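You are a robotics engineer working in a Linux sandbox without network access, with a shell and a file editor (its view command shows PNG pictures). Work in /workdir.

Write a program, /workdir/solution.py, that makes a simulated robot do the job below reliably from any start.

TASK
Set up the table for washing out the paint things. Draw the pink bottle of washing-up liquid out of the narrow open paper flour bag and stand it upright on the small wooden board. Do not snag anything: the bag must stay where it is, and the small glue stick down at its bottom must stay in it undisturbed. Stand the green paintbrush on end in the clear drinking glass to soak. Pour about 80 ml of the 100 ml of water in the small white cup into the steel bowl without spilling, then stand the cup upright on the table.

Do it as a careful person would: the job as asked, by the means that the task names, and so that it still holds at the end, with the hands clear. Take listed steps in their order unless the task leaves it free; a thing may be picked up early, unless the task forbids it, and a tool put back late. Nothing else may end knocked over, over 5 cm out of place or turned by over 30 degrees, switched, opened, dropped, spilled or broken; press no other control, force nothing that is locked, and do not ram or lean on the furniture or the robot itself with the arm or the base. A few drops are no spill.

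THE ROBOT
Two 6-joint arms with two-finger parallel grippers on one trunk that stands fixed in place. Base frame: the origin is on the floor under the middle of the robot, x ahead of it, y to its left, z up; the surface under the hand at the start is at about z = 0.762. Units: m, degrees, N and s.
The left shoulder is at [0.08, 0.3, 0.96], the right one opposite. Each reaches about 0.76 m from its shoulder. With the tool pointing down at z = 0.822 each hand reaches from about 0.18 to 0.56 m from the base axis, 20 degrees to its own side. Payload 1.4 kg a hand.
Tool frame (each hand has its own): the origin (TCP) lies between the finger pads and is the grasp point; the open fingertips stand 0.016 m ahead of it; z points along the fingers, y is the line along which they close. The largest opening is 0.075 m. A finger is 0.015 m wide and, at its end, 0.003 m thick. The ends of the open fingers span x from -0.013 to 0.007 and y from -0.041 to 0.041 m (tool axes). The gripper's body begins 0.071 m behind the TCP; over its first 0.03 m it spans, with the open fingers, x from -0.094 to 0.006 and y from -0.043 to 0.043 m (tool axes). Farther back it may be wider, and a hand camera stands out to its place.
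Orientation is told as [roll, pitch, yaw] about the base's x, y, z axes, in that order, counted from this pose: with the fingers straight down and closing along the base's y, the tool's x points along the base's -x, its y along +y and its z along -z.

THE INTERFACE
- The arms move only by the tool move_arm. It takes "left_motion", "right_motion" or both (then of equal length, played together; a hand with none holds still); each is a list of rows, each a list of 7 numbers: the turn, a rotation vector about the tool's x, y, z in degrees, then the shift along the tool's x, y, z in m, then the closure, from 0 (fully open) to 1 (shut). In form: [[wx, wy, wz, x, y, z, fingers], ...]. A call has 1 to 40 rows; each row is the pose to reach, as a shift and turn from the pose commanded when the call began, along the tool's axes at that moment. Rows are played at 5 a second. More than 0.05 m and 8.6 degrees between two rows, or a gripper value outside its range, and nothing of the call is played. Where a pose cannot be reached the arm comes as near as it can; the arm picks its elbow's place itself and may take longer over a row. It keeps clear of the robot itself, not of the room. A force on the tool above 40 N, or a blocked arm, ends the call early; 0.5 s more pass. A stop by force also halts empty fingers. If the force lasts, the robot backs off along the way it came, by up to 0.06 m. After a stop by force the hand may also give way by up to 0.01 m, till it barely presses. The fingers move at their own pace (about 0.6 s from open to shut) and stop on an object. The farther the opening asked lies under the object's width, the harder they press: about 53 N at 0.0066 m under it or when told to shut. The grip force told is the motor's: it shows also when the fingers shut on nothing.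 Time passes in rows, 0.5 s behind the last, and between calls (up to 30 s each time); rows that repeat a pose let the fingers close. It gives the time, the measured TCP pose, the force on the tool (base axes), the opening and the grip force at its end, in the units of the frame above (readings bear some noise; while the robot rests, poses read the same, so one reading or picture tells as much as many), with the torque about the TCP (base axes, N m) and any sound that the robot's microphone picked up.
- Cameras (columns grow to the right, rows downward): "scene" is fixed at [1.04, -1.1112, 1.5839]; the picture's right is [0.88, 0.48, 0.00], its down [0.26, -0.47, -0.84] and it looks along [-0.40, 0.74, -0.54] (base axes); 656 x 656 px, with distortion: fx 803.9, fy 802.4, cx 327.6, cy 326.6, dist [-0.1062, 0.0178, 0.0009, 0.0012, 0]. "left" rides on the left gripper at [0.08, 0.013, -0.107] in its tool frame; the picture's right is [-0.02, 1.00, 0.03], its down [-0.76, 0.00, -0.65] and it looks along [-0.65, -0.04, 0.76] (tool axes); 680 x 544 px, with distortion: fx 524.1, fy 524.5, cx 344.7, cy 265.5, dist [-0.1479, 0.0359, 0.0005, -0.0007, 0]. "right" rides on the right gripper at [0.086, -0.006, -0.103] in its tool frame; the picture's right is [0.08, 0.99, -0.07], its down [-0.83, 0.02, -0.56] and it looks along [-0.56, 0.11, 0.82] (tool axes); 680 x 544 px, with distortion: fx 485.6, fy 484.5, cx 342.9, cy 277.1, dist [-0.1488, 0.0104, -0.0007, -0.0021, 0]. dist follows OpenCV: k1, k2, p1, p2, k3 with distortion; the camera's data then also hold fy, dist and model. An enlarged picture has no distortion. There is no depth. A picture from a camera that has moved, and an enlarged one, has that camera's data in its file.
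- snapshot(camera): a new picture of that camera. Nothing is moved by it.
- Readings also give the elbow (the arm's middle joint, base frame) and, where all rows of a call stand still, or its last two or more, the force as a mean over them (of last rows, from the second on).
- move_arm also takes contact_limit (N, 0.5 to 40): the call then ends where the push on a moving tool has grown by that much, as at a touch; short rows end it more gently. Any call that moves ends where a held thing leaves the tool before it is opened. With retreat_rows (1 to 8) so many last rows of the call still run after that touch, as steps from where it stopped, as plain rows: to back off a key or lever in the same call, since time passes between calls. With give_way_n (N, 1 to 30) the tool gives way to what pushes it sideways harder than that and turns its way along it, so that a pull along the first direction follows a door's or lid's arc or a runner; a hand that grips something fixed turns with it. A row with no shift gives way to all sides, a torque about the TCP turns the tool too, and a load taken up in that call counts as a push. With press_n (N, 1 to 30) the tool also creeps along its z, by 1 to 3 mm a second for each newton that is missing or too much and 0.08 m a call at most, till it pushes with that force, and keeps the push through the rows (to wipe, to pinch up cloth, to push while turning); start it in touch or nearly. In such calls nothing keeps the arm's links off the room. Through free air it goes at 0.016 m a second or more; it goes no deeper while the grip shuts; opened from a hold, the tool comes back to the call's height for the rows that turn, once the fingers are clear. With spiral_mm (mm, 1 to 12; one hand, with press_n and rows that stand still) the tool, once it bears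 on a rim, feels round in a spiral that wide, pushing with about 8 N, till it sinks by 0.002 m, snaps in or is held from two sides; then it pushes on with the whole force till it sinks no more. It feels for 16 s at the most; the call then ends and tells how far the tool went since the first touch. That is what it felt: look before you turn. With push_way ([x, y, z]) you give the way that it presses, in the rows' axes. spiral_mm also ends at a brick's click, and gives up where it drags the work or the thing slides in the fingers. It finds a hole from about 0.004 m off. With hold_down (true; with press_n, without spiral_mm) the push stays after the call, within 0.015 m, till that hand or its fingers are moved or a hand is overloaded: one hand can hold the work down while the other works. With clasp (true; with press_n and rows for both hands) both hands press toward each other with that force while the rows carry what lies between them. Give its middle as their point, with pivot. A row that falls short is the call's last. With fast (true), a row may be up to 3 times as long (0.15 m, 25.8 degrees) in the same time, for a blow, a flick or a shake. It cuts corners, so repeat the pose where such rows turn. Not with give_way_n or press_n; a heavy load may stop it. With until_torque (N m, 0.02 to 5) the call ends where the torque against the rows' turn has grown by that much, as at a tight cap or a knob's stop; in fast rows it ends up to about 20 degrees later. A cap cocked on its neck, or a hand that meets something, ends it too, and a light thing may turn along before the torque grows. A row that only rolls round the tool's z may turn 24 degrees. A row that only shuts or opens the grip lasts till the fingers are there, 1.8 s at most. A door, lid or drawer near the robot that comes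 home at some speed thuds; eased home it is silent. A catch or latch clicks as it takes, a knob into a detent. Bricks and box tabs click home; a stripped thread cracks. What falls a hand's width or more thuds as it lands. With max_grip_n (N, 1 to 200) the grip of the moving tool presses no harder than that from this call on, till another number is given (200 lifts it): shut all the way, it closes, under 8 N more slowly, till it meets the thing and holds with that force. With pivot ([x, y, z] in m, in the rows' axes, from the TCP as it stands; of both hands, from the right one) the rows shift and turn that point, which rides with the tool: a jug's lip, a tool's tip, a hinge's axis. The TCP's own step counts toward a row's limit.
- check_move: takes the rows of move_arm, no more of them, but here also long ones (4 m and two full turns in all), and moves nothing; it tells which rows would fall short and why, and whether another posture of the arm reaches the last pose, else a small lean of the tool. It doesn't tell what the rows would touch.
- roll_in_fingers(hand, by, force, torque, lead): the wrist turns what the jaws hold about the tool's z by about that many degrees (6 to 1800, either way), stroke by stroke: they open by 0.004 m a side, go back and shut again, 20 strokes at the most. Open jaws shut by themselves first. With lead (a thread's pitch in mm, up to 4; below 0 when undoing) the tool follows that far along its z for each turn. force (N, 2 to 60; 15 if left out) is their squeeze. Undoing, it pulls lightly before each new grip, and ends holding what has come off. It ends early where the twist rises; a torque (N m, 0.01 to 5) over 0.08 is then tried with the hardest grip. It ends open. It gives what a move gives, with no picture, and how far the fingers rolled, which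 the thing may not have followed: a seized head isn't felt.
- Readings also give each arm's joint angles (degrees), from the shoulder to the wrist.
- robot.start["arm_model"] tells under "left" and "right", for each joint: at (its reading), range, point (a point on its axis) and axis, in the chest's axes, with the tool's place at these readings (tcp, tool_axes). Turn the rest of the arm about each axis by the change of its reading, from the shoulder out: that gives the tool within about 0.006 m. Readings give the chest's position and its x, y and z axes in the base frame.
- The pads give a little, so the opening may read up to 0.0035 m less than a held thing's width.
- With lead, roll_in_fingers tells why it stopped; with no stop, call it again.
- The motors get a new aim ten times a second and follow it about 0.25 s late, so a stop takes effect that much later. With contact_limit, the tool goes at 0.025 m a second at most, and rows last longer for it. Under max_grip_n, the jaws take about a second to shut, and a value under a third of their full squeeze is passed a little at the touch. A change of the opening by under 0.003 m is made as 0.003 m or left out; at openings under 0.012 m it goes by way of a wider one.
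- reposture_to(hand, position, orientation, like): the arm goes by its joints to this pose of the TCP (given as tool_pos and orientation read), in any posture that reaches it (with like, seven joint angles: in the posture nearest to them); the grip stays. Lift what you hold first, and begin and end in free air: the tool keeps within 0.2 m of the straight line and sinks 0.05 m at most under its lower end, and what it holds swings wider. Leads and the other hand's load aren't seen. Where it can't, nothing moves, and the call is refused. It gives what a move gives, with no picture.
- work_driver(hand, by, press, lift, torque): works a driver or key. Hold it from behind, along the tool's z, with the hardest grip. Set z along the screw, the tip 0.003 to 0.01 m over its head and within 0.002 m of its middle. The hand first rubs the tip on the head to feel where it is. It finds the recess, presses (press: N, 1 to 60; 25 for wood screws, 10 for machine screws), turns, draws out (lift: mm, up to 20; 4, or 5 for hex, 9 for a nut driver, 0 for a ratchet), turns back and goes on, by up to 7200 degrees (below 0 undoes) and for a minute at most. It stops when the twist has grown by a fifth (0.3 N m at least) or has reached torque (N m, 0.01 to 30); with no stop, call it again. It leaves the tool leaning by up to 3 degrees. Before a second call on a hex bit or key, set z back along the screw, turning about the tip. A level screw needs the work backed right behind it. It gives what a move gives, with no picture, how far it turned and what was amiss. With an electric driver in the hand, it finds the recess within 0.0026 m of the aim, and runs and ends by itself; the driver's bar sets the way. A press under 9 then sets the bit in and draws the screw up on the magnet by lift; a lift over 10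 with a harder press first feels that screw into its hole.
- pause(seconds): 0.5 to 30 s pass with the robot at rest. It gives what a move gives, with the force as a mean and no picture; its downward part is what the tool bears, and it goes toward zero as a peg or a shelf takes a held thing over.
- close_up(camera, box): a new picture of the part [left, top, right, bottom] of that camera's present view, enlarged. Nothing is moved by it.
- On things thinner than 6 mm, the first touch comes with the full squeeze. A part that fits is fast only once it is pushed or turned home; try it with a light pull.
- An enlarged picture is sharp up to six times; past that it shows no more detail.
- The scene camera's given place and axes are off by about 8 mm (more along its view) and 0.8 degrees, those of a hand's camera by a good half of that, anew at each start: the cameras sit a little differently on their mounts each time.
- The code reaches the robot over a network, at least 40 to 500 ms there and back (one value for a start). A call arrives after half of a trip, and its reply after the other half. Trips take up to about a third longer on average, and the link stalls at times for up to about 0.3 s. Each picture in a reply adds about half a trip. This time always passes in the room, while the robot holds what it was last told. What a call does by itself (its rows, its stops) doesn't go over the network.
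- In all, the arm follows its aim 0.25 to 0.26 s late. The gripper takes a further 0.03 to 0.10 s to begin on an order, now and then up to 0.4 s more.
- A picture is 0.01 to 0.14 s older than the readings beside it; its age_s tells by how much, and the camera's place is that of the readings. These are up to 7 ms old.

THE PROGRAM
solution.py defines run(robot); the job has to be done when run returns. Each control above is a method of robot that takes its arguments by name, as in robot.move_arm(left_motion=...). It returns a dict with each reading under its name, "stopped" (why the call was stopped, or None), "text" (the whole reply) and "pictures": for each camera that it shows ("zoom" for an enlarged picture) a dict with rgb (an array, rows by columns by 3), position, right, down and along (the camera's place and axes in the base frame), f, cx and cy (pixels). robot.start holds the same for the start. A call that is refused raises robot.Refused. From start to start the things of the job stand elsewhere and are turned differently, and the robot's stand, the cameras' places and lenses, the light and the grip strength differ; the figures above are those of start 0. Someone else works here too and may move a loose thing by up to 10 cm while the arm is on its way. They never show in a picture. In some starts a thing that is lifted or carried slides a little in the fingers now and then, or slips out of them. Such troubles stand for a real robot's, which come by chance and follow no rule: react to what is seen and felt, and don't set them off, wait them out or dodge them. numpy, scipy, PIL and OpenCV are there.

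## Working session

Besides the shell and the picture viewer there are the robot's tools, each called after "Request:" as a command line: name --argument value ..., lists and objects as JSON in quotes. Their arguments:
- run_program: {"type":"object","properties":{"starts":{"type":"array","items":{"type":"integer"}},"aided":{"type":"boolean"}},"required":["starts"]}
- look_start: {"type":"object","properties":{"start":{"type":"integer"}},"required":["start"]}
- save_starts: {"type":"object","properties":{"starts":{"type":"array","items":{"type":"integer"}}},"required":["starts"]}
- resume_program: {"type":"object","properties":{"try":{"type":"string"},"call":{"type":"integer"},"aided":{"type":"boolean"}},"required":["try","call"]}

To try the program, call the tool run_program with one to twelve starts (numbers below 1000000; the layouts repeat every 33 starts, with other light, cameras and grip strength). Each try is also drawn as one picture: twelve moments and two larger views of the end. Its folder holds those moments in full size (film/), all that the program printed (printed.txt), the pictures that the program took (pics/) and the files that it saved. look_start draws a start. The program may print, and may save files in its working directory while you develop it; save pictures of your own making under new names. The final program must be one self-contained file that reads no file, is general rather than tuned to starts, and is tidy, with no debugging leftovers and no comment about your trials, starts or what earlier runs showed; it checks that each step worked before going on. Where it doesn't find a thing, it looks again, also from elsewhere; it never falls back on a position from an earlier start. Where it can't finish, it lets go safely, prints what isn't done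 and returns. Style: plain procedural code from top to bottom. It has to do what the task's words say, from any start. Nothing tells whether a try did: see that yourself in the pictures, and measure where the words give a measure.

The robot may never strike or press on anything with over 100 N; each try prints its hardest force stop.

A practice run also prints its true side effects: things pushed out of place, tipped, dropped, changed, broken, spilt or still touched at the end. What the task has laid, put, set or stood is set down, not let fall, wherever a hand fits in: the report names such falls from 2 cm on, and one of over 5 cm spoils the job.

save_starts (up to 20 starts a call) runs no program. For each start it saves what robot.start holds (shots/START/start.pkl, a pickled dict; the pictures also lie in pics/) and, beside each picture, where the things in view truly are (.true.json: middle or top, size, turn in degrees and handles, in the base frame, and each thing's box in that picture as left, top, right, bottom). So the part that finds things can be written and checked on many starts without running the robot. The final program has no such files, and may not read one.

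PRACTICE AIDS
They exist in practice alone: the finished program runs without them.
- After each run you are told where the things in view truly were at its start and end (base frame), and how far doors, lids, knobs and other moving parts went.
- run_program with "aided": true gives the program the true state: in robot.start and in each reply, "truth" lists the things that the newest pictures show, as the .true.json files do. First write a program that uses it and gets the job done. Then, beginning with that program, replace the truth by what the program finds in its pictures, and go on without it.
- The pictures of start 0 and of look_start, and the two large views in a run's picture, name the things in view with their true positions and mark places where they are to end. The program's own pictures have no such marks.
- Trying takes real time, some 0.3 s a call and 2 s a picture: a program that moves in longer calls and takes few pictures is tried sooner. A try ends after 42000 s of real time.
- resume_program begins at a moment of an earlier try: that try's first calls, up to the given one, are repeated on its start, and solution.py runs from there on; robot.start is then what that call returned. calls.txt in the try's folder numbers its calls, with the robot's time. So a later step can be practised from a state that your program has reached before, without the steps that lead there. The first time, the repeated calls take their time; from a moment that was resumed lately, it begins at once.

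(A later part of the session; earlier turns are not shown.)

```bash
cd /workdir; cat src/i_steps.py src/j_job.py
```

```text
# ---------------------------------------------------------------- taking and setting down

GOES_TO = {"bottle": "board", "brush": "glass", "cup": "bowl"}
WEIGHT = {"bottle": 4.6, "brush": 0.15, "cup": 1.95}
BALANCE_HEIGHT = {"bottle": 0.09, "brush": 0.0, "cup": 0.027}


def moved_with(w, tools, name, before):
    """Tool poses that were planned for a thing at an earlier pose, made to fit its present one."""
    now = thing_pose(w, name)
    return now @ inverse(before) @ tools if name == "brush" else shifted(tools, (now - before)[:3, 3])


def has_moved(w, name, before):
    change = difference(before, thing_pose(w, name))
    return length(change[:3]) > 0.015 or (name in ("brush", "board") and abs(change[5]) > 8 * DEG)


def look_closely(w, arm, name, like):
    if aim_camera(w, arm, name, middle_of(w, name), like, 0.22 + SHAPES[name][2]) and name in sight_all(w, arm["name"]):
        return
    locate(w, name, arm)


def reach_for(w, name):
    """Bring an open hand around a thing, looking again at each stage. Gives the plan for it."""
    for _ in range(5):
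        review(w)
        for needed in [GOES_TO[name]] + ["bag"] * (name == "bottle") + [name]:
            locate(w, needed)
        for arm in w["arms"].values():
            park(w, arm)
        plan, before = plan_taking(w, name), thing_pose(w, name)
        arm, (ready, grip) = plan["arm"], plan["tools"][0]
        doubt_stretch(w, arm)
        log("plan", name, arm["name"], plan["cost"], plan["kind"], joints_for(arm, grip) / DEG)  #DBG
        for seen in [GOES_TO[name]] * (plan["kind"] == "direct") + [name]:
            look_closely(w, arm, seen, (PARKED + joints_for(arm, ready)) / 2)
        if has_moved(w, name, before):
            log("  MOVED", name, 1000 * difference(before, thing_pose(w, name))[:3])  #DBG
            continue
        travel(w, arm, joints_for(arm, moved_with(w, ready, name, before)))
        stretched = joints_for(arm, grip)[2] < 55 * DEG
        for short in ((0.47, 0.24, 0.1, 0.0, None) if stretched else (0.47, 0.0, None)):
            locate(w, name, arm)
            if has_moved(w, name, before):
                log("  MOVED", name, short, 1000 * difference(before, thing_pose(w, name))[:3])  #DBG
                go_straight(w, arm, ready, 0.4)
                set_fingers(w, arm, WIDEST_GAP)
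                break
            if short is None:
                return dict(plan, tools=[moved_with(w, tools, name, before) for tools in plan["tools"]])
            if short == 0 and name == "brush":
                set_fingers(w, arm, OPENING[name])
            stage = nudged(grip, (short + 0.16 * (name == "brush")) * difference(grip, ready))
            go_straight(w, arm, moved_with(w, stage, name, before), 0.4)
            settle(w, arm, 0.001)
    raise RuntimeError(f"the {name} doesn't stay in its place")


def between_the_pads(name, held):
    """A thing's pose in the tool after the pads have centred it and lined it up."""
    axis = held[:3, 0 if name == "brush" else 2]
    held = pose(from_vector(np.cross(axis, unit(axis * [1, 0, 1])))) @ held
    return shifted(held, [0, -held[1, 3], 0])


def sink_round_collar(w, arm, grip):
    """Lower half-shut fingers into the bag's mouth, so that a bottle that slides stays between them. Gives the shift."""
    sink = -np.clip(0.004 - 0.03 * grip[2, 2], 0.003, 0.01) * UP
    set_fingers(w, arm, GRIP_WIDTH["bottle"] + 0.016)
    go_straight(w, arm, shifted(grip, sink), 0.2)
    settle(w, arm)
    return sink


def close_on(w, arm, name, grip):
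    """Shut the fingers on a thing, gently and then firmly, and take up its weight."""
    go_straight(w, arm, shifted(grip, -0.003 * (name == "brush") * UP), 0.2)
    log_state(w, arm, name, "at grip")  #DBG
    set_fingers(w, arm, 0.0, 25)
    set_fingers(w, arm, 0.0)
    if abs(arm["gap"] - GRIP_WIDTH[name]) > 0.007:
        raise RuntimeError(f"the fingers missed the {name}")
    held = between_the_pads(name, inverse(tool_of(arm)) @ thing_pose(w, name))
    note_held(w, arm, name, held, [0.003, 0.0007, 0.003, DEG, 3 * DEG, DEG])
    arm["hook"] = carried(held, [BALANCE_HEIGHT[name] * UP])[0]
    go_straight(w, arm, shifted(grip, 0.003 * UP), weight=WEIGHT[name])


def bear_load(w, arm):
    """Judge the load's weight by how far the arm hangs under its goal, and make up for it."""
    blur = friction(arm, arm["q"], arm["weight"])
    yields = levers(arm, arm["q"], arm["hook"]) / STIFFNESS / blur
    extra = yields @ ((arm["q"] - arm["goal"]) / blur) / (yields @ yields + 1)
    log("  extra weight", extra)  #DBG
    follow(w, arm, arm["goal"], weight=arm["weight"] + np.clip(extra, -1, 1))
    settle(w, arm, 0.002)


def draw_out(w, arm, grip, lifted):
    """Draw the bottle up in short stages, easing toward the bag's middle once it is past the glue stick."""
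    held, change = load_of(w, arm)[1], difference(grip, lifted)
    for share in np.linspace(0.2, 1, 5):
        late = max(share - 0.4, 0) / 0.6
        hanging = swivelled(held, late * length(change[3:]))
        arm["hook"] = carried(hanging, [BALANCE_HEIGHT["bottle"] * UP])[0]
        go_straight(w, arm, nudged(grip, change * [late, late, share, late, late, late]), 0.25)
        log_state(w, arm, "bottle", "draw")  #DBG
        settle(w, arm, 0.003, 1)
        if arm["read"][2] < 58 * DEG:
            note_held(w, arm, "bottle", hanging, [0.002, 0.0007, 0.002, DEG, DEG, DEG])
            look_at(w, "scene", "bottle")
    note_held(w, arm, "bottle", hanging, [0.003, 0.0007, 0.003, DEG, DEG, DEG])


def lift(w, arm, name, grip, lifted):
    go_straight(w, arm, shifted(grip, 0.015 * UP), 0.2)
    if name != "brush":
        bear_load(w, arm)
    if name == "bottle":
        draw_out(w, arm, grip, lifted)
    else:
        go_straight(w, arm, lifted, 0.3)
        log_state(w, arm, name, "lifted")  #DBG


def is_holding(arm, name):
    return arm["closure"] == 1 and arm["gap"] > 0.5 * GRIP_WIDTH[name]


def check_grip(w, arm):
    """Measure anew how the thing sits in the fingers, for it may have slid."""
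    name, held = load_of(w, arm)
    if not is_holding(arm, name):
        raise RuntimeError(f"the {name} has slipped out of the fingers")
    note_held(w, arm, name, held, [0.006, 0.0007, 0.006, 0.5 * DEG, (1 if name == "bottle" else 8) * DEG, 0.5 * DEG])
    for camera in (arm["name"], "scene", other_arm(w, arm)["name"]):
        look_at(w, camera, name)
    arm["hook"] = carried(load_of(w, arm)[1], [BALANCE_HEIGHT[name] * UP])[0]
    log_state(w, arm, name, "grip change %s" % (w["x"][w["things"][name]["slot"]] / np.repeat([1e-3, DEG], 3))[[0, 2, 4]])  #DBG


def put(w, arm, down, away):
    """Hand the load's weight over to what is just under it, open the fingers and draw the hand back."""
    name = load_of(w, arm)[0]
    go_straight(w, arm, shifted(down, -0.002 * UP), 0.1)
    follow(w, arm, arm["goal"], weight=0.0)
    log_state(w, arm, name, "down")  #DBG
    note_standing(w, name, thing_pose(w, name), STANDING * [0.15, 0.15, 1, 1, 1, 0.3])
    set_fingers(w, arm, OPENING[name])
    settle(w, arm, 0.003, 1)
    go_straight(w, arm, away, 0.4)
    if OPENING[name] < WIDEST_GAP:
        set_fingers(w, arm, WIDEST_GAP)


def set_down(w, arm, tools):
    (above, down), (_, away) = tools
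    travel(w, arm, joints_for(arm, above), 0.5)
    go_straight(w, arm, shifted(down, 0.012 * UP), 0.3)
    settle(w, arm, 0.002)
    put(w, arm, down, away)


def slide_cup(w, arm, grip, there, away):
    """Close gently on the cup's wall, draw the cup over the table and let it go."""
    for lower in (0.0, 0.003, 0.006):
        if lower:
            set_fingers(w, arm, 0.06)
            go_straight(w, arm, shifted(grip, -lower * UP), 0.2)
            settle(w, arm)
        held = inverse(tool_of(arm)) @ thing_pose(w, "cup")
        log_state(w, arm, "cup", "at wall")  #DBG
        for gap in (0.024, 0.018, 0.012, 0.0):
            set_fingers(w, arm, gap, 15)
        if arm["gap"] > 0.001:
            break
    else:
        raise RuntimeError("the fingers missed the cup's wall")
    go_straight(w, arm, shifted(there, -lower * UP), 0.12)
    note_standing(w, "cup", tool_of(arm) @ held, STANDING * [0.25, 0.25, 1, 1, 1, 1])
    log_state(w, arm, "cup", "slid")  #DBG
    set_fingers(w, arm, 0.05)
    go_straight(w, arm, away, 0.3)
    set_fingers(w, arm, WIDEST_GAP)


def take(w, name):
    """Get a thing into a hand that can use it, by way of another place on the table if need be."""
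    for _ in range(4):
        plan = reach_for(w, name)
        arm, before, (_, grip), lifted, *further = plan["arm"], thing_pose(w, name), *plan["tools"]
        if plan["kind"] == "slide":
            slide_cup(w, arm, grip, *further[0])
            continue
        sink = sink_round_collar(w, arm, grip) if name == "bottle" else 0.0
        close_on(w, arm, name, shifted(grip, sink))
        lift(w, arm, name, shifted(grip, sink), shifted(lifted[0], sink))
        check_grip(w, arm)
        if plan["kind"] == "direct":
            return arm
        slide = inverse(grip) @ before @ inverse(load_of(w, arm)[1])
        set_down(w, arm, [tools @ slide for tools in further[:2]])
    raise RuntimeError(f"the {name} could not be taken in a grip that will do")


def bring(w, name):
    """Take a thing and carry it over its goal, making sure of both there. Gives the arm and the tool poses that follow."""
    arm, goal = take(w, name), GOES_TO[name]
    for _ in range(4):
        park(w, other_arm(w, arm))
        review(w)
        tools, before, held = plan_using(w, arm), thing_pose(w, goal), load_of(w, arm)[1]
        travel(w, arm, joints_for(arm, tools[0][0]), 0.8 if name == "brush" else 0.5)
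        settle(w, arm, 0.003)
        locate(w, goal, arm)
        check_grip(w, arm)
        slide = held @ inverse(load_of(w, arm)[1])
        tools = [moved_with(w, part, goal, before) @ slide for part in tools]
        slid = length(difference(np.eye(4), slide) * [1, 1, 1, 0.1, 0.1, 0.1]) > 0.008
        if room_at(arm, np.concatenate(tools)).min() > 0 and not slid and not has_moved(w, goal, before):
            return arm, tools
        log("  AGAIN", slid, goal, 1000 * difference(before, thing_pose(w, goal))[:3])  #DBG
    raise RuntimeError(f"the {name} could not be brought over the {goal}")


def recover(w, arm):
    """After trouble: back off, set down what is still held, let go and withdraw."""
    load = load_of(w, arm)
    if load and not is_holding(arm, load[0]):
        del w["things"][load[0]]
        load, arm["came_from"] = None, None
        follow(w, arm, arm["goal"], weight=0.0)
    if arm["came_from"] is not None:
        behind = arm["came_from"][:length(arm["came_from"] - arm["q"]).argmin() + 1][::-1]
        follow(w, arm, behind[length((tool_at(arm, behind) - tool_of(arm))[:, :3, 3]) < 0.06], 0.4)
    if load:
        check_grip(w, arm)
        set_down(w, arm, plan_setting(w, arm, thing_pose(w, load[0])[:3, 3]))
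    elif arm["closure"] > 0 or clearance(w, arm, arm["q"]) < 0.015:
        set_fingers(w, arm, arm["gap"] + 0.015)
        go_straight(w, arm, backed_off(tool_of(arm), 0.07), 0.4)
        set_fingers(w, arm, WIDEST_GAP)
    park(w, arm)
    if arm.pop("was_stopped", False):
        arm["order"], arm["goal"] = orders_for(arm, arm["q"], arm["way"], 0.0), arm["q"]


# ---------------------------------------------------------------- the bottle and the brush

def bottle_onto_board(w):
    def on_board():
        locate(w, "board")
        locate(w, "bottle")
        return (abs(inverse(thing_pose(w, "board")) @ thing_pose(w, "bottle"))[:2, 3] < BOARD_HALF[:2] - 0.025).all()

    if not on_board():
        arm, tools = bring(w, "bottle")
        set_down(w, arm, tools)
        park(w, arm)
        if not on_board():
            raise RuntimeError("the bottle isn't standing well on the board")


def brush_in_glass(w):
    """Whether the brush is seen standing in the glass, with its bristles on the floor and its handle against the rim."""
    locate(w, "glass")
    dice, foot = w["dice"], thing_pose(w, "glass")[:3, 3]
    tips = foot + GLASS_FLOOR * UP + turn(2, dice.uniform(0, 2 * np.pi, 6000))[..., 0] * 0.024 * dice.random((6000, 1)) ** 0.5
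    rims = foot + GLASS_HEIGHT * UP + turn(2, dice.uniform(0, 2 * np.pi, 6000))[..., 0] * (GLASS_TOP - 0.01)
    axes = turn(2, heading(tips - rims)) @ turn(1, np.arcsin(unit(rims - tips)[:, 2]))
    frames = pose(axes, tips) @ pose(at=[-BRUSH_HALF, 0, 0])
    cameras = ["scene"] * bool(visible(w, "scene", carried(frames[:40], [[-0.06, 0, 0]])[:, 0], "brush").mean() > 0.7)
    for arm in free_arms(w, foot):
        if len(cameras) < 2 and aim_camera(w, arm, "brush", foot + 0.13 * UP, distance=0.4):
            sight_all(w, arm["name"])
            cameras.append(arm["name"])
    pictures = [take_picture(w, camera, foot + 0.12 * UP, 0.14) for camera in cameras]
    scores = np.zeros(len(frames))
    for picture in pictures:
        views = inverse(camera_pose(w, picture, w["x"])) @ frames
        blur = 0.002 * picture["f"] / length(views[0, :3, 3])
        scores += np.maximum(outline_scores(picture, "brush", views, slopes(picture["rgb"].astype(np.float32), blur)), 0)
    before = dict(w["things"])
    note_leaning(w, "brush", frames[scores.argmax()])
    if "there" in [sight(w, picture, "brush") for picture in pictures]:
        return True
    w["things"] = before
    return False


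def brush_into_glass(w):
    if "brush" not in w["things"] and brush_in_glass(w):
        return
    arm, ((above,), (down, leaning), (_, away)) = bring(w, "brush")
    go_straight(w, arm, above, 0.4)
    settle(w, arm, 0.002)
    go_straight(w, arm, shifted(down, 0.01 * UP), 0.3)
    settle(w, arm, 0.002)
    go_straight(w, arm, np.array([down, leaning]), 0.2)
    log_state(w, arm, "brush", "leaning")  #DBG
    note_leaning(w, "brush", thing_pose(w, "brush"))
    arm["weight"] = 0.0
    set_fingers(w, arm, 0.022)
    set_fingers(w, arm, WIDEST_GAP)
    go_straight(w, arm, away, 0.3)
    park(w, arm)
    if not brush_in_glass(w):
        del w["things"]["brush"]
        raise RuntimeError("the brush isn't seen standing in the glass")


# ---------------------------------------------------------------- the water

FILLED, TO_POUR = 100.0, 80.0


def inner_radius(z):
    return np.interp(z, [0, CUP_HEIGHT], [CUP_FOOT, CUP_TOP]) - CUP_WALL


def millilitres(height, tilt=0.0):
    """What the cup holds at a tilt when the water stands this high on the low side of its wall."""
    z = np.linspace(CUP_FLOOR, CUP_HEIGHT, 551)
    radius = inner_radius(z)
    dry = np.clip((inner_radius(height) - (height - z) / np.tan(tilt + 1e-6)) / radius, -1, 1)
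    return 1e6 * (CUP_HEIGHT - CUP_FLOOR) * np.mean(radius ** 2 * (np.arccos(dry) - dry * np.sqrt(1 - dry ** 2)))


def water_line(picture, frame):
    """The height under which the cup's far wall looks less red, given the cup's pose in the camera's axes; or None."""
    eye, z = inverse(frame)[:3, 3], np.arange(CUP_FLOOR, CUP_HEIGHT - 0.002, 0.00025)[:, None]
    around = heading(-eye) + np.linspace(-0.8, 0.8, 100)
    wall = xyz(inner_radius(z) * np.cos(around), inner_radius(z) * np.sin(around), z)
    at_rim = wall + (eye - wall) * ((CUP_HEIGHT - z) / (eye[2] - z))[..., None]
    shown = (length(at_rim[..., :2]) < inner_radius(CUP_HEIGHT) - 0.002)[:-6]
    redness = np.log(5 + sample(picture["rgb"].astype(np.float32), pixels(picture, carried(frame, wall)))) @ [2, -1, -1]
    steps = ((redness[6:] - redness[:-6]) * shown).sum(1) / (shown.sum(1) + 10)
    steps -= np.median(steps)
    log("  water step", float(steps.max()), float(1000 * z[steps.argmax() + 3, 0]), "ml", millilitres(z[steps.argmax() + 3, 0]))  #DBG
    return z[steps.argmax() + 3, 0] if steps.max() > 0.08 else None


def water_in_cup(w):
    """Look into the resting cup and read the water line on its far wall. Gives millilitres, or None if no line shows."""
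    locate(w, "cup")
    for arm in free_arms(w, middle_of(w, "cup")):
        if aim_camera(w, arm, "cup", middle_of(w, "cup"), distance=0.25, steep=True):
            picture = picture_of(w, arm["name"], "cup", thing_pose(w, "cup"), 0.02)
            log("  level picture", len(_LOG) - 1)  #DBG
            fit = fit_in(w, picture, "cup", thing_pose(w, "cup"), 0.02)
            if is_good(fit):
                line = water_line(picture, fit["pose"])
                return line and millilitres(line)
    return None


def tilt_cup(w, arm, cups, start, end, pace, weight=None):
    """Move the held cup from one tilt to another, along its poses at even steps from upright to the full tilt."""
    at = np.linspace(start, end, 7)[1:] / FULL_TILT * (len(cups) - 1)
    k = np.minimum(at.astype(int), len(cups) - 2)
    way = nudged(cups[k], (at - k)[:, None] * difference(cups[k], cups[k + 1]))
    go_straight(w, arm, way @ inverse(load_of(w, arm)[1]), pace, weight, strict=False)


def pour(w, arm, tools, keep):
    """Tilt the cup slowly till it can hold no more than what is to be kept, wait for the flow to end, and right it."""
    tilts = np.linspace(FULL_TILT, 40 * DEG, 33)
    last = np.interp(keep, [millilitres(CUP_HEIGHT, tilt) for tilt in tilts], tilts)
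    cups, bowl, tilt = tools @ load_of(w, arm)[1], thing_pose(w, "bowl"), 18 * DEG
    log_pour(w, arm, cups)  #DBG
    tilt_cup(w, arm, cups, 0, tilt, 0.25)
    try:
        for further, lighter in ((40 * DEG, 0.2), (last - 7 * DEG, 0.4), (last, 0.2), (last, 0.0)):
            settle(w, arm, 0.003)
            locate(w, "bowl", arm)
            if has_moved(w, "bowl", bowl):
                raise RuntimeError("the bowl has been moved")
            check_grip(w, arm)
            tilt_cup(w, arm, cups, tilt, further, 0.13, arm["weight"] - lighter)
            tilt = further
        settle(w, arm, 0.001)
        w["robot"].pause(seconds=3)
        w["water_left"] = keep
        log_state(w, arm, "cup", "poured %.1f" % (last / DEG))  #DBG
    finally:
        if is_holding(arm, "cup"):
            tilt_cup(w, arm, cups, tilt, 0, 0.4)


def pour_water(w):
    water = water_in_cup(w)
    keep = w.setdefault("water_to_keep", (water if water and abs(water - FILLED) < 25 else FILLED) - TO_POUR)
    if (water or w["water_left"]) > keep + 12:
        home = thing_pose(w, "cup")[:3, 3]
        arm, ((above,), tools) = bring(w, "cup")
        go_straight(w, arm, tools[0], 0.3)
        pour(w, arm, tools, keep)
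        go_straight(w, arm, shifted(tool_at(arm, arm["goal"]), (above - tools[0])[:3, 3]), 0.4, strict=False)
        check_grip(w, arm)
        review(w)
        set_down(w, arm, plan_setting(w, arm, home))
        water = water_in_cup(w)
        if water is not None and water > keep + 12:
            raise RuntimeError(f"{water:.0f} ml are still in the cup")


# ---------------------------------------------------------------- the job

STEPS = (("bottle", bottle_onto_board, "standing the bottle on the board"),
         ("brush", brush_into_glass, "standing the brush in the glass"),
         ("cup", pour_water, "pouring the water into the bowl"))


def attempt(w, action, *arguments):
    """Do something and say whether it went through; if not, print why."""
    try:
        action(w, *arguments)
        return True
    except (RuntimeError, w["robot"].Refused) as trouble:
        print(f"Trouble: {trouble}.")
        log("TROUBLE", action.__name__, trouble)  #DBG
        return False


def raise_hands(w):
    for arm in w["arms"].values():
        go_straight(w, arm, shifted(tool_of(arm), 0.1 * UP))
        park(w, arm)


def run(robot):
    w = new_world(robot)
    log_start(w)  #DBG
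    attempt(w, raise_hands)
    for name, step, _ in STEPS:
        for _ in range(7):
            if len(w["things"]) < len(THINGS):
                attempt(w, survey)
                log_things(w)  #DBG
            log("==", step.__name__)  #DBG
            done = attempt(w, step)
            for arm in w["arms"].values():
                if not attempt(w, recover, arm):
                    attempt(w, recover, arm)
            if done:
                w["finished"].append(name)
                break
    for name, _, words in STEPS:
        print(f"{'Done' if name in w['finished'] else 'NOT done'}: {words}.")
```

```bash
cd /workdir; cat src/a_geom.py src/f_move.py src/d_room.py
```

```text
"""Set up the table for washing paint things: bottle onto the board, brush into the glass, water into the bowl."""
import cv2
import numpy as np
from scipy.spatial.transform import Rotation

# Lengths are in metres and angles in radians. A pose is a 4 x 4 matrix; most helpers also take stacks of them.
DEG = np.pi / 180
UP = np.array([0.0, 0.0, 1.0])


# ---------------------------------------------------------------- poses

def turn(axis, angle):
    """Rotation about the x (0), y (1) or z (2) axis."""
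    angle = np.asarray(angle, float)
    i, j = (axis + 1) % 3, (axis + 2) % 3
    rot = np.zeros(angle.shape + (3, 3))
    rot[..., axis, axis] = 1
    rot[..., i, i] = rot[..., j, j] = np.cos(angle)
    rot[..., j, i] = np.sin(angle)
    rot[..., i, j] = -np.sin(angle)
    return rot


def from_vector(vector):
    vector = np.array(vector, float)
    return Rotation.from_rotvec(vector.reshape(-1, 3)).as_matrix().reshape(vector.shape + (3,))


def to_vector(rot):
    return Rotation.from_matrix(rot.reshape(-1, 3, 3)).as_rotvec().reshape(rot.shape[:-1])


def pose(rot=np.eye(3), at=(0, 0, 0)):
    at = np.asarray(at, float)
    out = np.zeros(np.broadcast_shapes(rot.shape[:-2], at.shape[:-1]) + (4, 4))
    out[..., :3, :3], out[..., :3, 3], out[..., 3, 3] = rot, at, 1
    return out


def inverse(frame):
    rot = np.swapaxes(frame[..., :3, :3], -1, -2)
    return pose(rot, -(rot @ frame[..., :3, 3:])[..., 0])


def carried(frame, points):
    """Points given in a frame, in the axes that the frame is given in."""
    return np.asarray(points) @ np.swapaxes(frame[..., :3, :3], -1, -2) + frame[..., None, :3, 3]


def shifted(frame, by):
    return pose(frame[..., :3, :3], frame[..., :3, 3] + by)


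def nudged(frame, change):
    """The frame shifted by change[:3] and turned about its own origin by change[3:]."""
    return pose(from_vector(change[..., 3:]) @ frame[..., :3, :3], frame[..., :3, 3] + change[..., :3])


def difference(a, b):
    """The change that nudges frame a onto frame b."""
    rot = b[..., :3, :3] @ np.swapaxes(a[..., :3, :3], -1, -2)
    return np.concatenate([b[..., :3, 3] - a[..., :3, 3], to_vector(rot)], -1)


def xyz(x, y, z):
    return np.stack(np.broadcast_arrays(x, y, z), -1).astype(float)


def length(vector):
    return np.sqrt(np.einsum("...i,...i->...", vector, vector))


def unit(vector):
    return vector / (length(vector)[..., None] + 1e-12)


def heading(vector):
    return np.arctan2(vector[..., 1], vector[..., 0])


# ---------------------------------------------------------------- the arms

UPPER_ARM, FOREARM, ELBOW_CRANK, WRIST, SHOULDER_OUT = 0.264, 0.2522, 13.76 * DEG, 0.0739, 0.02
WRIST_TO_TCP = np.array([0.044, 0.0, 0.1664])
SHOULDER_LEAN = -0.89 * DEG
# The elbow is kept a little bent, for the arm wavers when it is stretched out.
JOINT_LOW = np.array([-148, -88, 24.5, -88, 2, -118]) * DEG
JOINT_HIGH = np.array([173, 118, 175, 88, 178, 118]) * DEG
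WIDEST_GAP = 0.075

# The motors' stiffness (N m a radian) and friction, and how the joints give and rattle beyond what the motors read.
STIFFNESS = np.array([80.0, 80, 80, 10, 10, 10])
FRICTION = np.array([0.2, 0.03, 0.08, 0.25, 0.27, 0.27]) * DEG
FRICTION_PER_TORQUE = np.array([0, 0.075, 0.07, 0.11, 0.5, 0]) * DEG
GIVE = np.array([0, 0.05, 0.02, 0.33, 0.29, 0.3]) * DEG
PLAY = np.array([0.11, 0.11, 0.11, 0.13, 0.17, 0.0]) * DEG
OWN_WEIGHT = np.array([0, 21.0, 15.5, 12.0, 8.0, 8.0])


def arm_frames(arm, q):
    """Frames at the six joints, then the tool's, for joint angles q."""
    side = arm["side"]
    steps = [(turn(2, side * q[..., 0]), [0, 0, 0]),
             (turn(1, q[..., 1]), [SHOULDER_OUT, 0, 0]),
             (turn(1, q[..., 2] - ELBOW_CRANK), [0, 0, UPPER_ARM]),
             (turn(1, q[..., 3] + ELBOW_CRANK), [0, 0, FOREARM]),
             (turn(0, side * (q[..., 4] - np.pi / 2)), [0, 0, WRIST]),
             (turn(2, side * q[..., 5]), [0, 0, 0]),
             (np.eye(3), WRIST_TO_TCP)]
    frames = [arm["base"]]
    for step in steps:
        frames.append(frames[-1] @ pose(*step))
    return frames[1:]


def tool_at(arm, q):
    return arm_frames(arm, q)[-1]


def joints_for(arm, tool):
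    """Joint angles that give a tool pose, limits aside. Where the arm is too short, it is stretched toward the pose."""
    side, tool = arm["side"], inverse(arm["base"]) @ tool
    wrist = tool[..., :3, 3] - tool[..., :3, :3] @ WRIST_TO_TCP
    swing = heading(wrist)
    rot = turn(2, -swing) @ tool[..., :3, :3]
    pitch = (np.arctan2(rot[..., 0, 2], rot[..., 2, 2]) + 1) % (2 * np.pi) - 1
    out = length(wrist[..., :2]) - SHOULDER_OUT - WRIST * np.sin(pitch)
    up = wrist[..., 2] - WRIST * np.cos(pitch)
    cosine = (out ** 2 + up ** 2 - UPPER_ARM ** 2 - FOREARM ** 2) / (2 * UPPER_ARM * FOREARM)
    bend = np.arccos(np.clip(cosine, -1, 0.978))
    lean = np.arctan2(out, up) - np.arctan2(FOREARM * np.sin(bend), UPPER_ARM + FOREARM * np.cos(bend))
    elbow = bend + ELBOW_CRANK
    return np.stack([side * swing, lean, elbow, pitch - lean - elbow,
                     np.pi / 2 - side * np.arcsin(np.clip(rot[..., 1, 2], -1, 1)),
                     side * np.arctan2(rot[..., 1, 0], rot[..., 1, 1])], -1)


def joint_room(arm, q):
    """The least angle left to any joint limit; negative where the posture can't be had."""
    low, high = JOINT_LOW + np.maximum(arm["offsets"], 0), JOINT_HIGH + np.minimum(arm["offsets"], 0)
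    return np.minimum(q - low, high - q).min(-1)


def room_at(arm, tools):
    """The joint room at tool poses, less a degree for each millimetre that the arm, from its true shoulder, is too short."""
    tools = shifted(tools, [max(arm["base"][0, 3] - arm["shoulder"][0], 0), 0, 0])
    q = joints_for(arm, tools)
    return joint_room(arm, q) - 1000 * DEG * length((tool_at(arm, q) - tools)[..., :3, 3])


def levers(arm, q, point):
    """Torque on each joint from one newton of weight hanging at a point of the tool."""
    frames = arm_frames(arm, q)
    at = carried(frames[-1], [point])[..., 0, :]
    signs = [arm["side"], 1, 1, 1, arm["side"], arm["side"]]
    return np.stack([-sign * np.cross(frame[..., :3, axis], at - frame[..., :3, 3])[..., 2]
                     for frame, axis, sign in zip(frames, [2, 1, 1, 1, 0, 2], signs)], -1)


def torques(arm, q, weight):
    """Torque on each joint from the arm's own weight and a load."""
    return OWN_WEIGHT * levers(arm, q, [-0.033, 0, -0.095]) + np.asarray(weight)[..., None] * levers(arm, q, arm["hook"])


def friction(arm, q, weight):
    """By how much each motor trails its order."""
    return FRICTION + FRICTION_PER_TORQUE * abs(torques(arm, q, weight))


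def bending(arm, q, way, weight):
    """By how much the joints lie beyond their motors."""
    torque = torques(arm, q, weight)
    rattle = np.where(np.arange(6) == 0, -way, np.tanh(torque / 0.1))
    return GIVE * torque + PLAY * rattle


def pointing(azimuth, pitch):
    """Tool axes with the fingers pitched below the horizontal, closing level, and the hand camera underneath."""
    return turn(2, azimuth) @ turn(1, np.pi / 2 + pitch)


# ---------------------------------------------------------------- moving

PARKED = np.array([0, -25, 100, 60, 90, 0]) * DEG


def tool_of(arm):
    return tool_at(arm, arm["q"])


def start_afresh(w, arm):
    """After a stop all motors are told to stay where they were read. Let the arm come to rest and go on from there."""
    for each in w["arms"].values():
        each["order"] = each["read"]
    arm["was_stopped"] = True
    take_readings(w, w["robot"].pause(seconds=1.5))
    arm["weight"] *= arm["gap"] > 0.005
    refresh_arms(w)
    arm["goal"] = arm["q"]


def send(w, arm, orders, **options):
    """Play joint orders, one to a row. Raises RuntimeError if the arm is stopped on the way."""
    fine = [arm["order"]]
    for order in orders:
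        step = difference(tool_at(arm, fine[-1]), tool_at(arm, order))
        parts = int(max(length(step[:3]) / 0.045, length(step[3:]) / (8 * DEG))) + 1
        fine.extend(np.linspace(fine[-1], order, parts + 1)[1:])
    for first in range(1, len(fine), 40):
        part = np.array(fine[first:first + 40])
        steps = inverse(tool_at(arm, arm["order"])) @ tool_at(arm, part)
        rows = np.c_[to_vector(steps[:, :3, :3]) / DEG, steps[:, :3, 3], np.full(len(part), arm["closure"])]
        reply = w["robot"].move_arm(**{arm["name"] + "_motion": rows.tolist()}, **options)
        take_readings(w, reply)
        arm["order"] = part[-1]
        log_move(w, arm, reply, len(part))  #DBG
        if reply["stopped"] or "out of reach" in reply["text"]:
            start_afresh(w, arm)
            raise RuntimeError(f"the {arm['name']} arm was stopped ({reply['stopped'] or 'out of reach'})")


def orders_for(arm, path, ways, weights):
    """What the motors must be told so that the soft arm truly takes these postures under its load."""
    sag = np.asarray(weights)[..., None] * levers(arm, path, arm["hook"]) / STIFFNESS
    drag = ways * friction(arm, path, weights) + np.where(ways > 0, arm["drag"][1], arm["drag"][0])
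    return np.clip(path - arm["offsets"] - bending(arm, path, ways, weights) - sag + drag, JOINT_LOW, JOINT_HIGH)


def follow(w, arm, path, pace=1.0, weight=None):
    """Move along a path of postures, easing in and out. With weight, the load borne changes to that on the way."""
    path = np.vstack([arm["goal"], path])
    tools = tool_at(arm, path)
    steps = difference(tools[:-1], tools[1:])
    cost = np.max([length(steps[:, :3]) / 0.04, length(steps[:, 3:]) / (7 * DEG),
                   abs(np.diff(path, axis=0)).max(1) / (10 * DEG)], 0) / pace
    run = np.r_[0, np.cumsum(cost + 1e-6)]
    weights = [arm["weight"], arm["weight"] if weight is None else weight]
    calls = int(run[-1] / 34) + 1
    arm["came_from"] = path
    for call in range(calls):
        rows = int(max(min(1.5 * run[-1] / calls, run[-1] / calls + 4), 2 * np.ptp(weights))) + 1
        speed = np.minimum(np.minimum(np.arange(rows) + 1, rows - np.arange(rows)), 5)
        at = (call + np.r_[0, np.cumsum(speed), speed.sum()] / speed.sum()) * run[-1] / calls
        postures = np.array([np.interp(at, run, column) for column in path.T]).T
        ways = []
        for change in np.diff(postures, axis=0):
            arm["way"] = np.where((abs(change) > 1e-5) & (np.ptp(postures, axis=0) > 0.15 * DEG), np.sign(change), arm["way"])
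            ways.append(arm["way"])
        borne = np.interp(at[1:], run[[0, -1]], weights)
        arm["goal"], arm["weight"] = postures[-1], borne[-1]
        send(w, arm, orders_for(arm, postures[1:], np.array(ways), borne))
    arm["came_from"] = None


def settle(w, arm, within=0.0015, tries=3):
    """Work off what friction has left between the arm and its goal, and learn that friction."""
    for _ in range(tries):
        off = difference(tool_of(arm), tool_at(arm, arm["goal"]))
        if length(off[:3]) < within and length(off[3:]) < within / 0.1:
            return
        short = np.clip(arm["goal"] - arm["q"], -1.5 * DEG, 1.5 * DEG)
        for k in np.flatnonzero(abs(short) > 0.09 * DEG):
            arm["drag"][int(arm["way"][k] > 0), k] += short[k]
            arm["way"][k] = np.sign(short[k])
        most = 0.3 * DEG + 1.5 * friction(arm, arm["q"], arm["weight"])
        arm["drag"] = np.clip(arm["drag"], -most, most)
        send(w, arm, [orders_for(arm, arm["goal"], arm["way"], arm["weight"])] * 2)


def go_straight(w, arm, tools, pace=1.0, weight=None, strict=True):
    """Move the tool on straight lines to one pose, or through several; if not strict, as near to them as the arm gets."""
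    corners = np.concatenate([tool_at(arm, arm["goal"])[None], tools.reshape(-1, 4, 4)])
    share = np.linspace(0.1, 1, 10)[:, None]
    line = nudged(corners[:-1, None], share * difference(corners[:-1], corners[1:])[:, None]).reshape(-1, 4, 4)
    if strict and room_at(arm, line).min() < -5 * DEG:
        raise RuntimeError(f"a pose is beyond the {arm['name']} arm's reach")
    path, now = joints_for(arm, line), astray(arm, arm["read"], w["x"])
    for _ in range(4):
        path = (path + joints_for(arm, shifted(line, now - astray(arm, np.maximum(path, JOINT_LOW), w["x"])))) / 2
    follow(w, arm, path, pace, weight)


def levelled(arm, path, held):
    """The postures, with the tool turned about its own point so that what it holds is upright."""
    tools = tool_at(arm, path)
    axis = (tools @ held)[..., :3, 2]
    fix = unit(np.cross(axis, UP)) * np.arccos(np.clip(axis[..., 2:], -1, 1))
    return joints_for(arm, pose(from_vector(fix) @ tools[..., :3, :3], tools[..., :3, 3]))


def find_route(w, arm, goal):
    """A path of postures that keeps clear of everything and keeps a bottle or cup upright; None if there is none."""
    start, load, t = arm["goal"], load_of(w, arm), np.linspace(0, 1, 31)[:, None]
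    ends = np.minimum(clearance(w, arm, np.array([start, goal]), load=load), 0.04)
    wanted = np.minimum(0.04, np.minimum(ends[0] + 0.15 * t[:, 0], ends[1] + 0.15 * (1 - t[:, 0])))[1:-1] - 0.002
    best = (np.inf, None)
    for spread, count in ((0.0, 1), (0.4, 40), (0.8, 50), (1.0, 50), (1.7, 80), (0.6, 150), (1.2, 150)):
        bends = spread * DEG * (w["dice"].normal(size=(2, count, 1, 6)) * [15, 20, 25, 25, 20, 20] - [0, 20, 10, 0, 0, 0])
        paths = start + t * (goal - start) + 3 * t * (1 - t) * ((1 - t) * bends[0] + t * bends[1])
        paths[:, 1:-1] = np.clip(paths[:, 1:-1], JOINT_LOW + arm["offsets"], JOINT_HIGH + arm["offsets"])
        if load and load[0] != "brush":
            paths[:, 1:-1] = levelled(arm, paths[:, 1:-1], load[1])
        room = clearance(w, arm, paths[:, 1:-1], load=load)
        jumps = abs(np.diff(paths, axis=1)).max(-1)
        lacking = np.maximum(wanted - room, 0).max(1)
        safe = (room > np.minimum(wanted - 0.004, 0.012)).all(1) & (jumps.max(1) < 25 * DEG)
        safe &= joint_room(arm, paths).min(1) > -3 * DEG
        cost = np.where(safe, jumps.sum(1) + 100 * lacking, np.inf)
        if cost.min() < best[0]:
            best = (cost.min(), paths[cost.argmin()])
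            if lacking[cost.argmin()] < 0.004:
                break
    return best[1]


def travel(w, arm, goal, pace=1.0):
    """Go to a posture by a clear way; from a place too cramped for one, rise first."""
    if abs(goal - arm["goal"]).max() > 0.2 * DEG:
        arm["drag"] = 0.3 * arm["drag"]
        path = find_route(w, arm, goal)
        if path is None:
            log("  no route; rising")  #DBG
            go_straight(w, arm, shifted(tool_of(arm), 0.06 * UP), 0.3, strict=False)
            path = find_route(w, arm, goal)
        if path is None:
            raise RuntimeError(f"there is no clear way for the {arm['name']} arm")
        follow(w, arm, path[1:], pace)


def park(w, arm):
    if abs(PARKED - arm["goal"]).max() > 8 * DEG and not load_of(w, arm):
        travel(w, arm, PARKED)


def set_fingers(w, arm, gap, force=200):
    arm["closure"] = float(np.clip(1 - gap / WIDEST_GAP, 0, 1))
    send(w, arm, [arm["order"]] * 2, max_grip_n=force)


# ---------------------------------------------------------------- what may be run into, and what hides things

PLATFORM = (pose(at=[0.04, 0, 0.845]), np.array([0.118, 0.452, 0.028]))
MAST = (pose(at=[-0.03, 0, 0.87]), 0.035, 1.0)
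BOWL_WALL = np.array([[0.0, 0.0], [0.05, 0.0], [0.09, 0.04], [BOWL_TOP, BOWL_HEIGHT]])

# Balls (x, y, z, radius) that cover the upper arm, the forearm and the wrist, by the number of the link's frame.
LINK_BALLS = {
    1: [[0, 0, 0.09, 0.036], [0, 0, 0.15, 0.036], [0, 0, 0.21, 0.036]],
    2: [[-0.02, 0, 0.01, 0.06], [-0.04, 0, 0.07, 0.04], [-0.03, 0, 0.12, 0.036], [-0.015, 0, 0.18, 0.036]],
    3: [[0, -0.015, 0, 0.04], [0, 0.015, 0, 0.04], [-0.04, 0, 0.035, 0.034], [-0.07, 0, 0.074, 0.04]]}


def hand_balls(w, arm, gap):
    """Balls that cover the gripper and its camera, in the tool's frame."""
    finger = [[0.005, 0.001, 0.014, 0.002], [-0.009, 0.001, 0.014, 0.002], [0.004, 0.002, 0.0, 0.003],
              [0.003, 0.003, -0.014, 0.004], [-0.024, 0.003, -0.012, 0.004], [0.001, 0.006, -0.03, 0.007],
              [-0.036, 0.006, -0.034, 0.007], [-0.001, 0.009, -0.046, 0.01], [-0.001, 0.009, -0.063, 0.011],
              [-0.03, 0.008, -0.058, 0.013], [-0.058, 0.008, -0.058, 0.012], [-0.086, 0.007, -0.063, 0.01]]
    balls = [[x, s * (gap / 2 + y), z, r] for x, y, z, r in finger for s in (-1, 1)]
    balls += [[x, y, -0.074, 0.014] for x in (-0.005, -0.044, -0.082) for y in (-0.032, 0, 0.032)]
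    balls += [[-0.044, 0, z, 0.034] for z in (-0.105, -0.135, -0.165)] + [[-0.08, 0, -0.098, 0.02]]
    camera = carried(camera_seat(w, arm), [[0, 0, -0.016]])[0]
    balls += [[*(camera + t * ([-0.015, 0, -0.13] - camera)), 0.009] for t in (0.3, 0.55, 0.8)]
    return np.array(balls + [[*camera, 0.019]])


def thing_balls(name):
    """Balls that cover a thing which is carried, in its own frame."""
    if name == "brush":
        return np.array([[x, 0, 0, 0.008] for x in np.linspace(-0.094, 0.094, 11)])
    if name == "bottle":
        return np.array([[x, 0, z, 0.027] for x in (-0.014, 0.014) for z in (0.025, 0.06, 0.1, 0.14)])
    return np.array([[(r - 0.003) * np.cos(a), (r - 0.003) * np.sin(a), z, 0.004] for a in np.arange(10) * np.pi / 5
                     for r, z in ((CUP_FOOT, 0.003), (0.032, CUP_HEIGHT / 2), (CUP_TOP, CUP_HEIGHT - 0.003))])


def arm_balls(w, arm, q, load=None, gap=None):
    """Middles and radii of the balls that cover an arm and its load, for one posture or a stack of them."""
    frames = arm_frames(arm, q)
    parts = [(frames[k], np.array(balls)) for k, balls in LINK_BALLS.items()]
    parts.append((frames[-1], hand_balls(w, arm, gap or arm["gap"])))
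    if load:
        parts.append((frames[-1] @ load[1], thing_balls(load[0])))
    return (np.concatenate([carried(frame, balls[:, :3]) for frame, balls in parts], -2),
            np.concatenate([balls[:, 3] for _, balls in parts]))


def line_distance(points, a, b):
    along = np.clip(((points - a) * (b - a)).sum(-1) / ((b - a) ** 2).sum(-1), 0, 1)
    return length(points - a - along[..., None] * (b - a))


def box_distance(points, frame, half):
    over = abs((points - frame[:3, 3]) @ frame[:3, :3]) - half
    return length(np.maximum(over, 0)) + np.minimum(over.max(-1), 0)


def drum_distance(points, frame, radius, height):
    local = (points - frame[:3, 3]) @ frame[:3, :3]
    out, up = length(local[..., :2]) - radius, abs(local[..., 2] - height / 2) - height / 2
    return np.hypot(np.maximum(out, 0), np.maximum(up, 0)) + np.minimum(np.maximum(out, up), 0)


def thing_distance(points, name, frame):
    if name == "bowl":
        local = points - frame[:3, 3]
        flat = np.stack([length(local[..., :2]), local[..., 2]], -1)
        return np.min([line_distance(flat, a, b) for a, b in zip(BOWL_WALL, BOWL_WALL[1:])], 0)
    if name == "bottle":
        return np.minimum(drum_distance(points, frame, 0.038, 0.16), drum_distance(points, frame, 0.016, BOTTLE_HEIGHT))
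    if name in ("cup", "glass"):
        return drum_distance(points, frame, *((CUP_TOP, CUP_HEIGHT) if name == "cup" else (GLASS_TOP, GLASS_HEIGHT)))
    if name == "brush":
        return box_distance(points, frame, [BRUSH_HALF, 0.008, 0.008])
    half = BOARD_HALF if name == "board" else BAG_HALF + [0.003, 0.003, 0]
    return box_distance(points, shifted(frame, UP * half[2]), half)


def elbow_room(w, places, name):
    """How far places on the table are from all the other things, seen from above."""
    gaps = [box_distance(xyz(places[:, 0], places[:, 1], PLATFORM[0][2, 3]), *PLATFORM)]
    for other, thing in w["things"].items():
        if other != name and not thing["holder"]:
            frame = thing_pose(w, other)
            level = xyz(places[:, 0], places[:, 1], frame[2, 3] + 0.005)
            gaps.append(length(level - frame[:3, 3]) - BOWL_TOP if other == "bowl" else thing_distance(level, other, frame))
    return np.min(gaps, 0)


def room_distance(w, points, skip=()):
    """Distance from points to the nearest thing on the table or fixed part of the robot."""
    gaps = [box_distance(points, *PLATFORM), drum_distance(points, *MAST)]
    gaps += [thing_distance(points, name, thing_pose(w, name)) for name, thing in w["things"].items()
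             if name not in skip and not thing["holder"]]
    return np.min(gaps, 0)


def guard_room(w, arm, q):
    """Room left till the robot itself, going by its motors alone, holds the hand back from its platform."""
    balls = hand_balls(w, arm, WIDEST_GAP)
    tools = tool_at(dict(arm, base=pose(at=arm["shoulder"])), q - arm["offsets"])
    return (box_distance(carried(tools, balls[:, :3]), *PLATFORM) - balls[:, 3] - 0.012 * (balls[:, 0] < 0.01)).min(-1)


def clearance(w, arm, q, skip=(), load=None, gap=None):
    """Free room around an arm and its load (name, pose in the tool). The table's level is well known, so it counts less."""
    points, radii = arm_balls(w, arm, q, load, gap)
    height = points[..., 2] - table_height(w) - w["headroom"]
    free = np.minimum(room_distance(w, points, skip), height + 0.014 + 3 * np.minimum(height - radii, 0))
    other = other_arm(w, arm)
    frames = arm_frames(other, other["q"])
    corners = [frame[:3, 3] for frame in frames[1:5] + [frames[-1], frames[-1] @ other["seat"]]]
    for a, b in zip(corners, corners[1:]):
        free = np.minimum(free, line_distance(points, a, b) - 0.09)
    elbow = arm_frames(arm, q)[2][..., None, :3, 3]
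    own = line_distance(points, arm["shoulder"] - 0.05 * UP, elbow) - 0.055
    free = np.where(np.arange(len(radii)) < len(LINK_BALLS[1] + LINK_BALLS[2]), free, np.minimum(free, own))
    return np.minimum((free - radii).min(-1), guard_room(w, arm, q))


def gripper_distance(points, gap):
    """How far, at least, points in the tool's frame are from its wedge-shaped fingers and its body."""
    x, y, z = np.moveaxis(points, -1, 0)
    back, out = 0.016 - z, abs(y) - gap / 2
    finger = np.max([-back, -0.82 * (x + 0.009) - 0.57 * back, -out, out - 0.003 - 0.26 * back], 0)
    body = np.maximum(0.076 - back, abs(y) - 0.05)
    return np.maximum(np.minimum(finger, body), abs(x + 0.045) - 0.052)


def behind_gripper(start, end, gap, least=0.0):
    """Whether the gripper stands on a line of sight that starts near it; all in the tool's frame."""
    reach = np.minimum(np.linspace(least, 0.18, 30), length(end - start)[..., None])
    return gripper_distance(start[..., None, :] + unit(end - start)[..., None, :] * reach[..., None], gap).min(-1) < 0.003


def in_the_open(w, camera, eye, points, name):
    """Whether nothing known, the camera's own arm aside, stands between an eye and points of the named thing."""
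    reach = np.minimum(0.022 * 1.13 ** np.arange(30), length(eye - points)[..., None])
    rays = points[..., None, :] + unit(eye - points)[..., None, :] * reach[..., None]
    slim = [name, "glass", "brush", "board"] + ["bottle"] * (name == "bag")
    free = room_distance(w, rays, slim).min(-1) > 0.004
    for arm in w["arms"].values():
        load = load_of(w, arm)
        if load and load[0] not in slim:
            free &= thing_distance(np.linspace(points, eye, 40), load[0], thing_pose(w, load[0])).min(0) > 0.003
        if arm["name"] != camera:
            middles, radii = arm_balls(w, arm, arm["q"])
            free &= (line_distance(middles, points[..., None, :], eye) > radii).all(-1)
            to_tool = inverse(tool_at(arm, arm["q"]))
            free &= ~behind_gripper(carried(to_tool, points), carried(to_tool, [eye]), arm["gap"])
    return free & (name != "bowl" or eye[2] > table_height(w) + BOWL_HEIGHT + 0.04)
```

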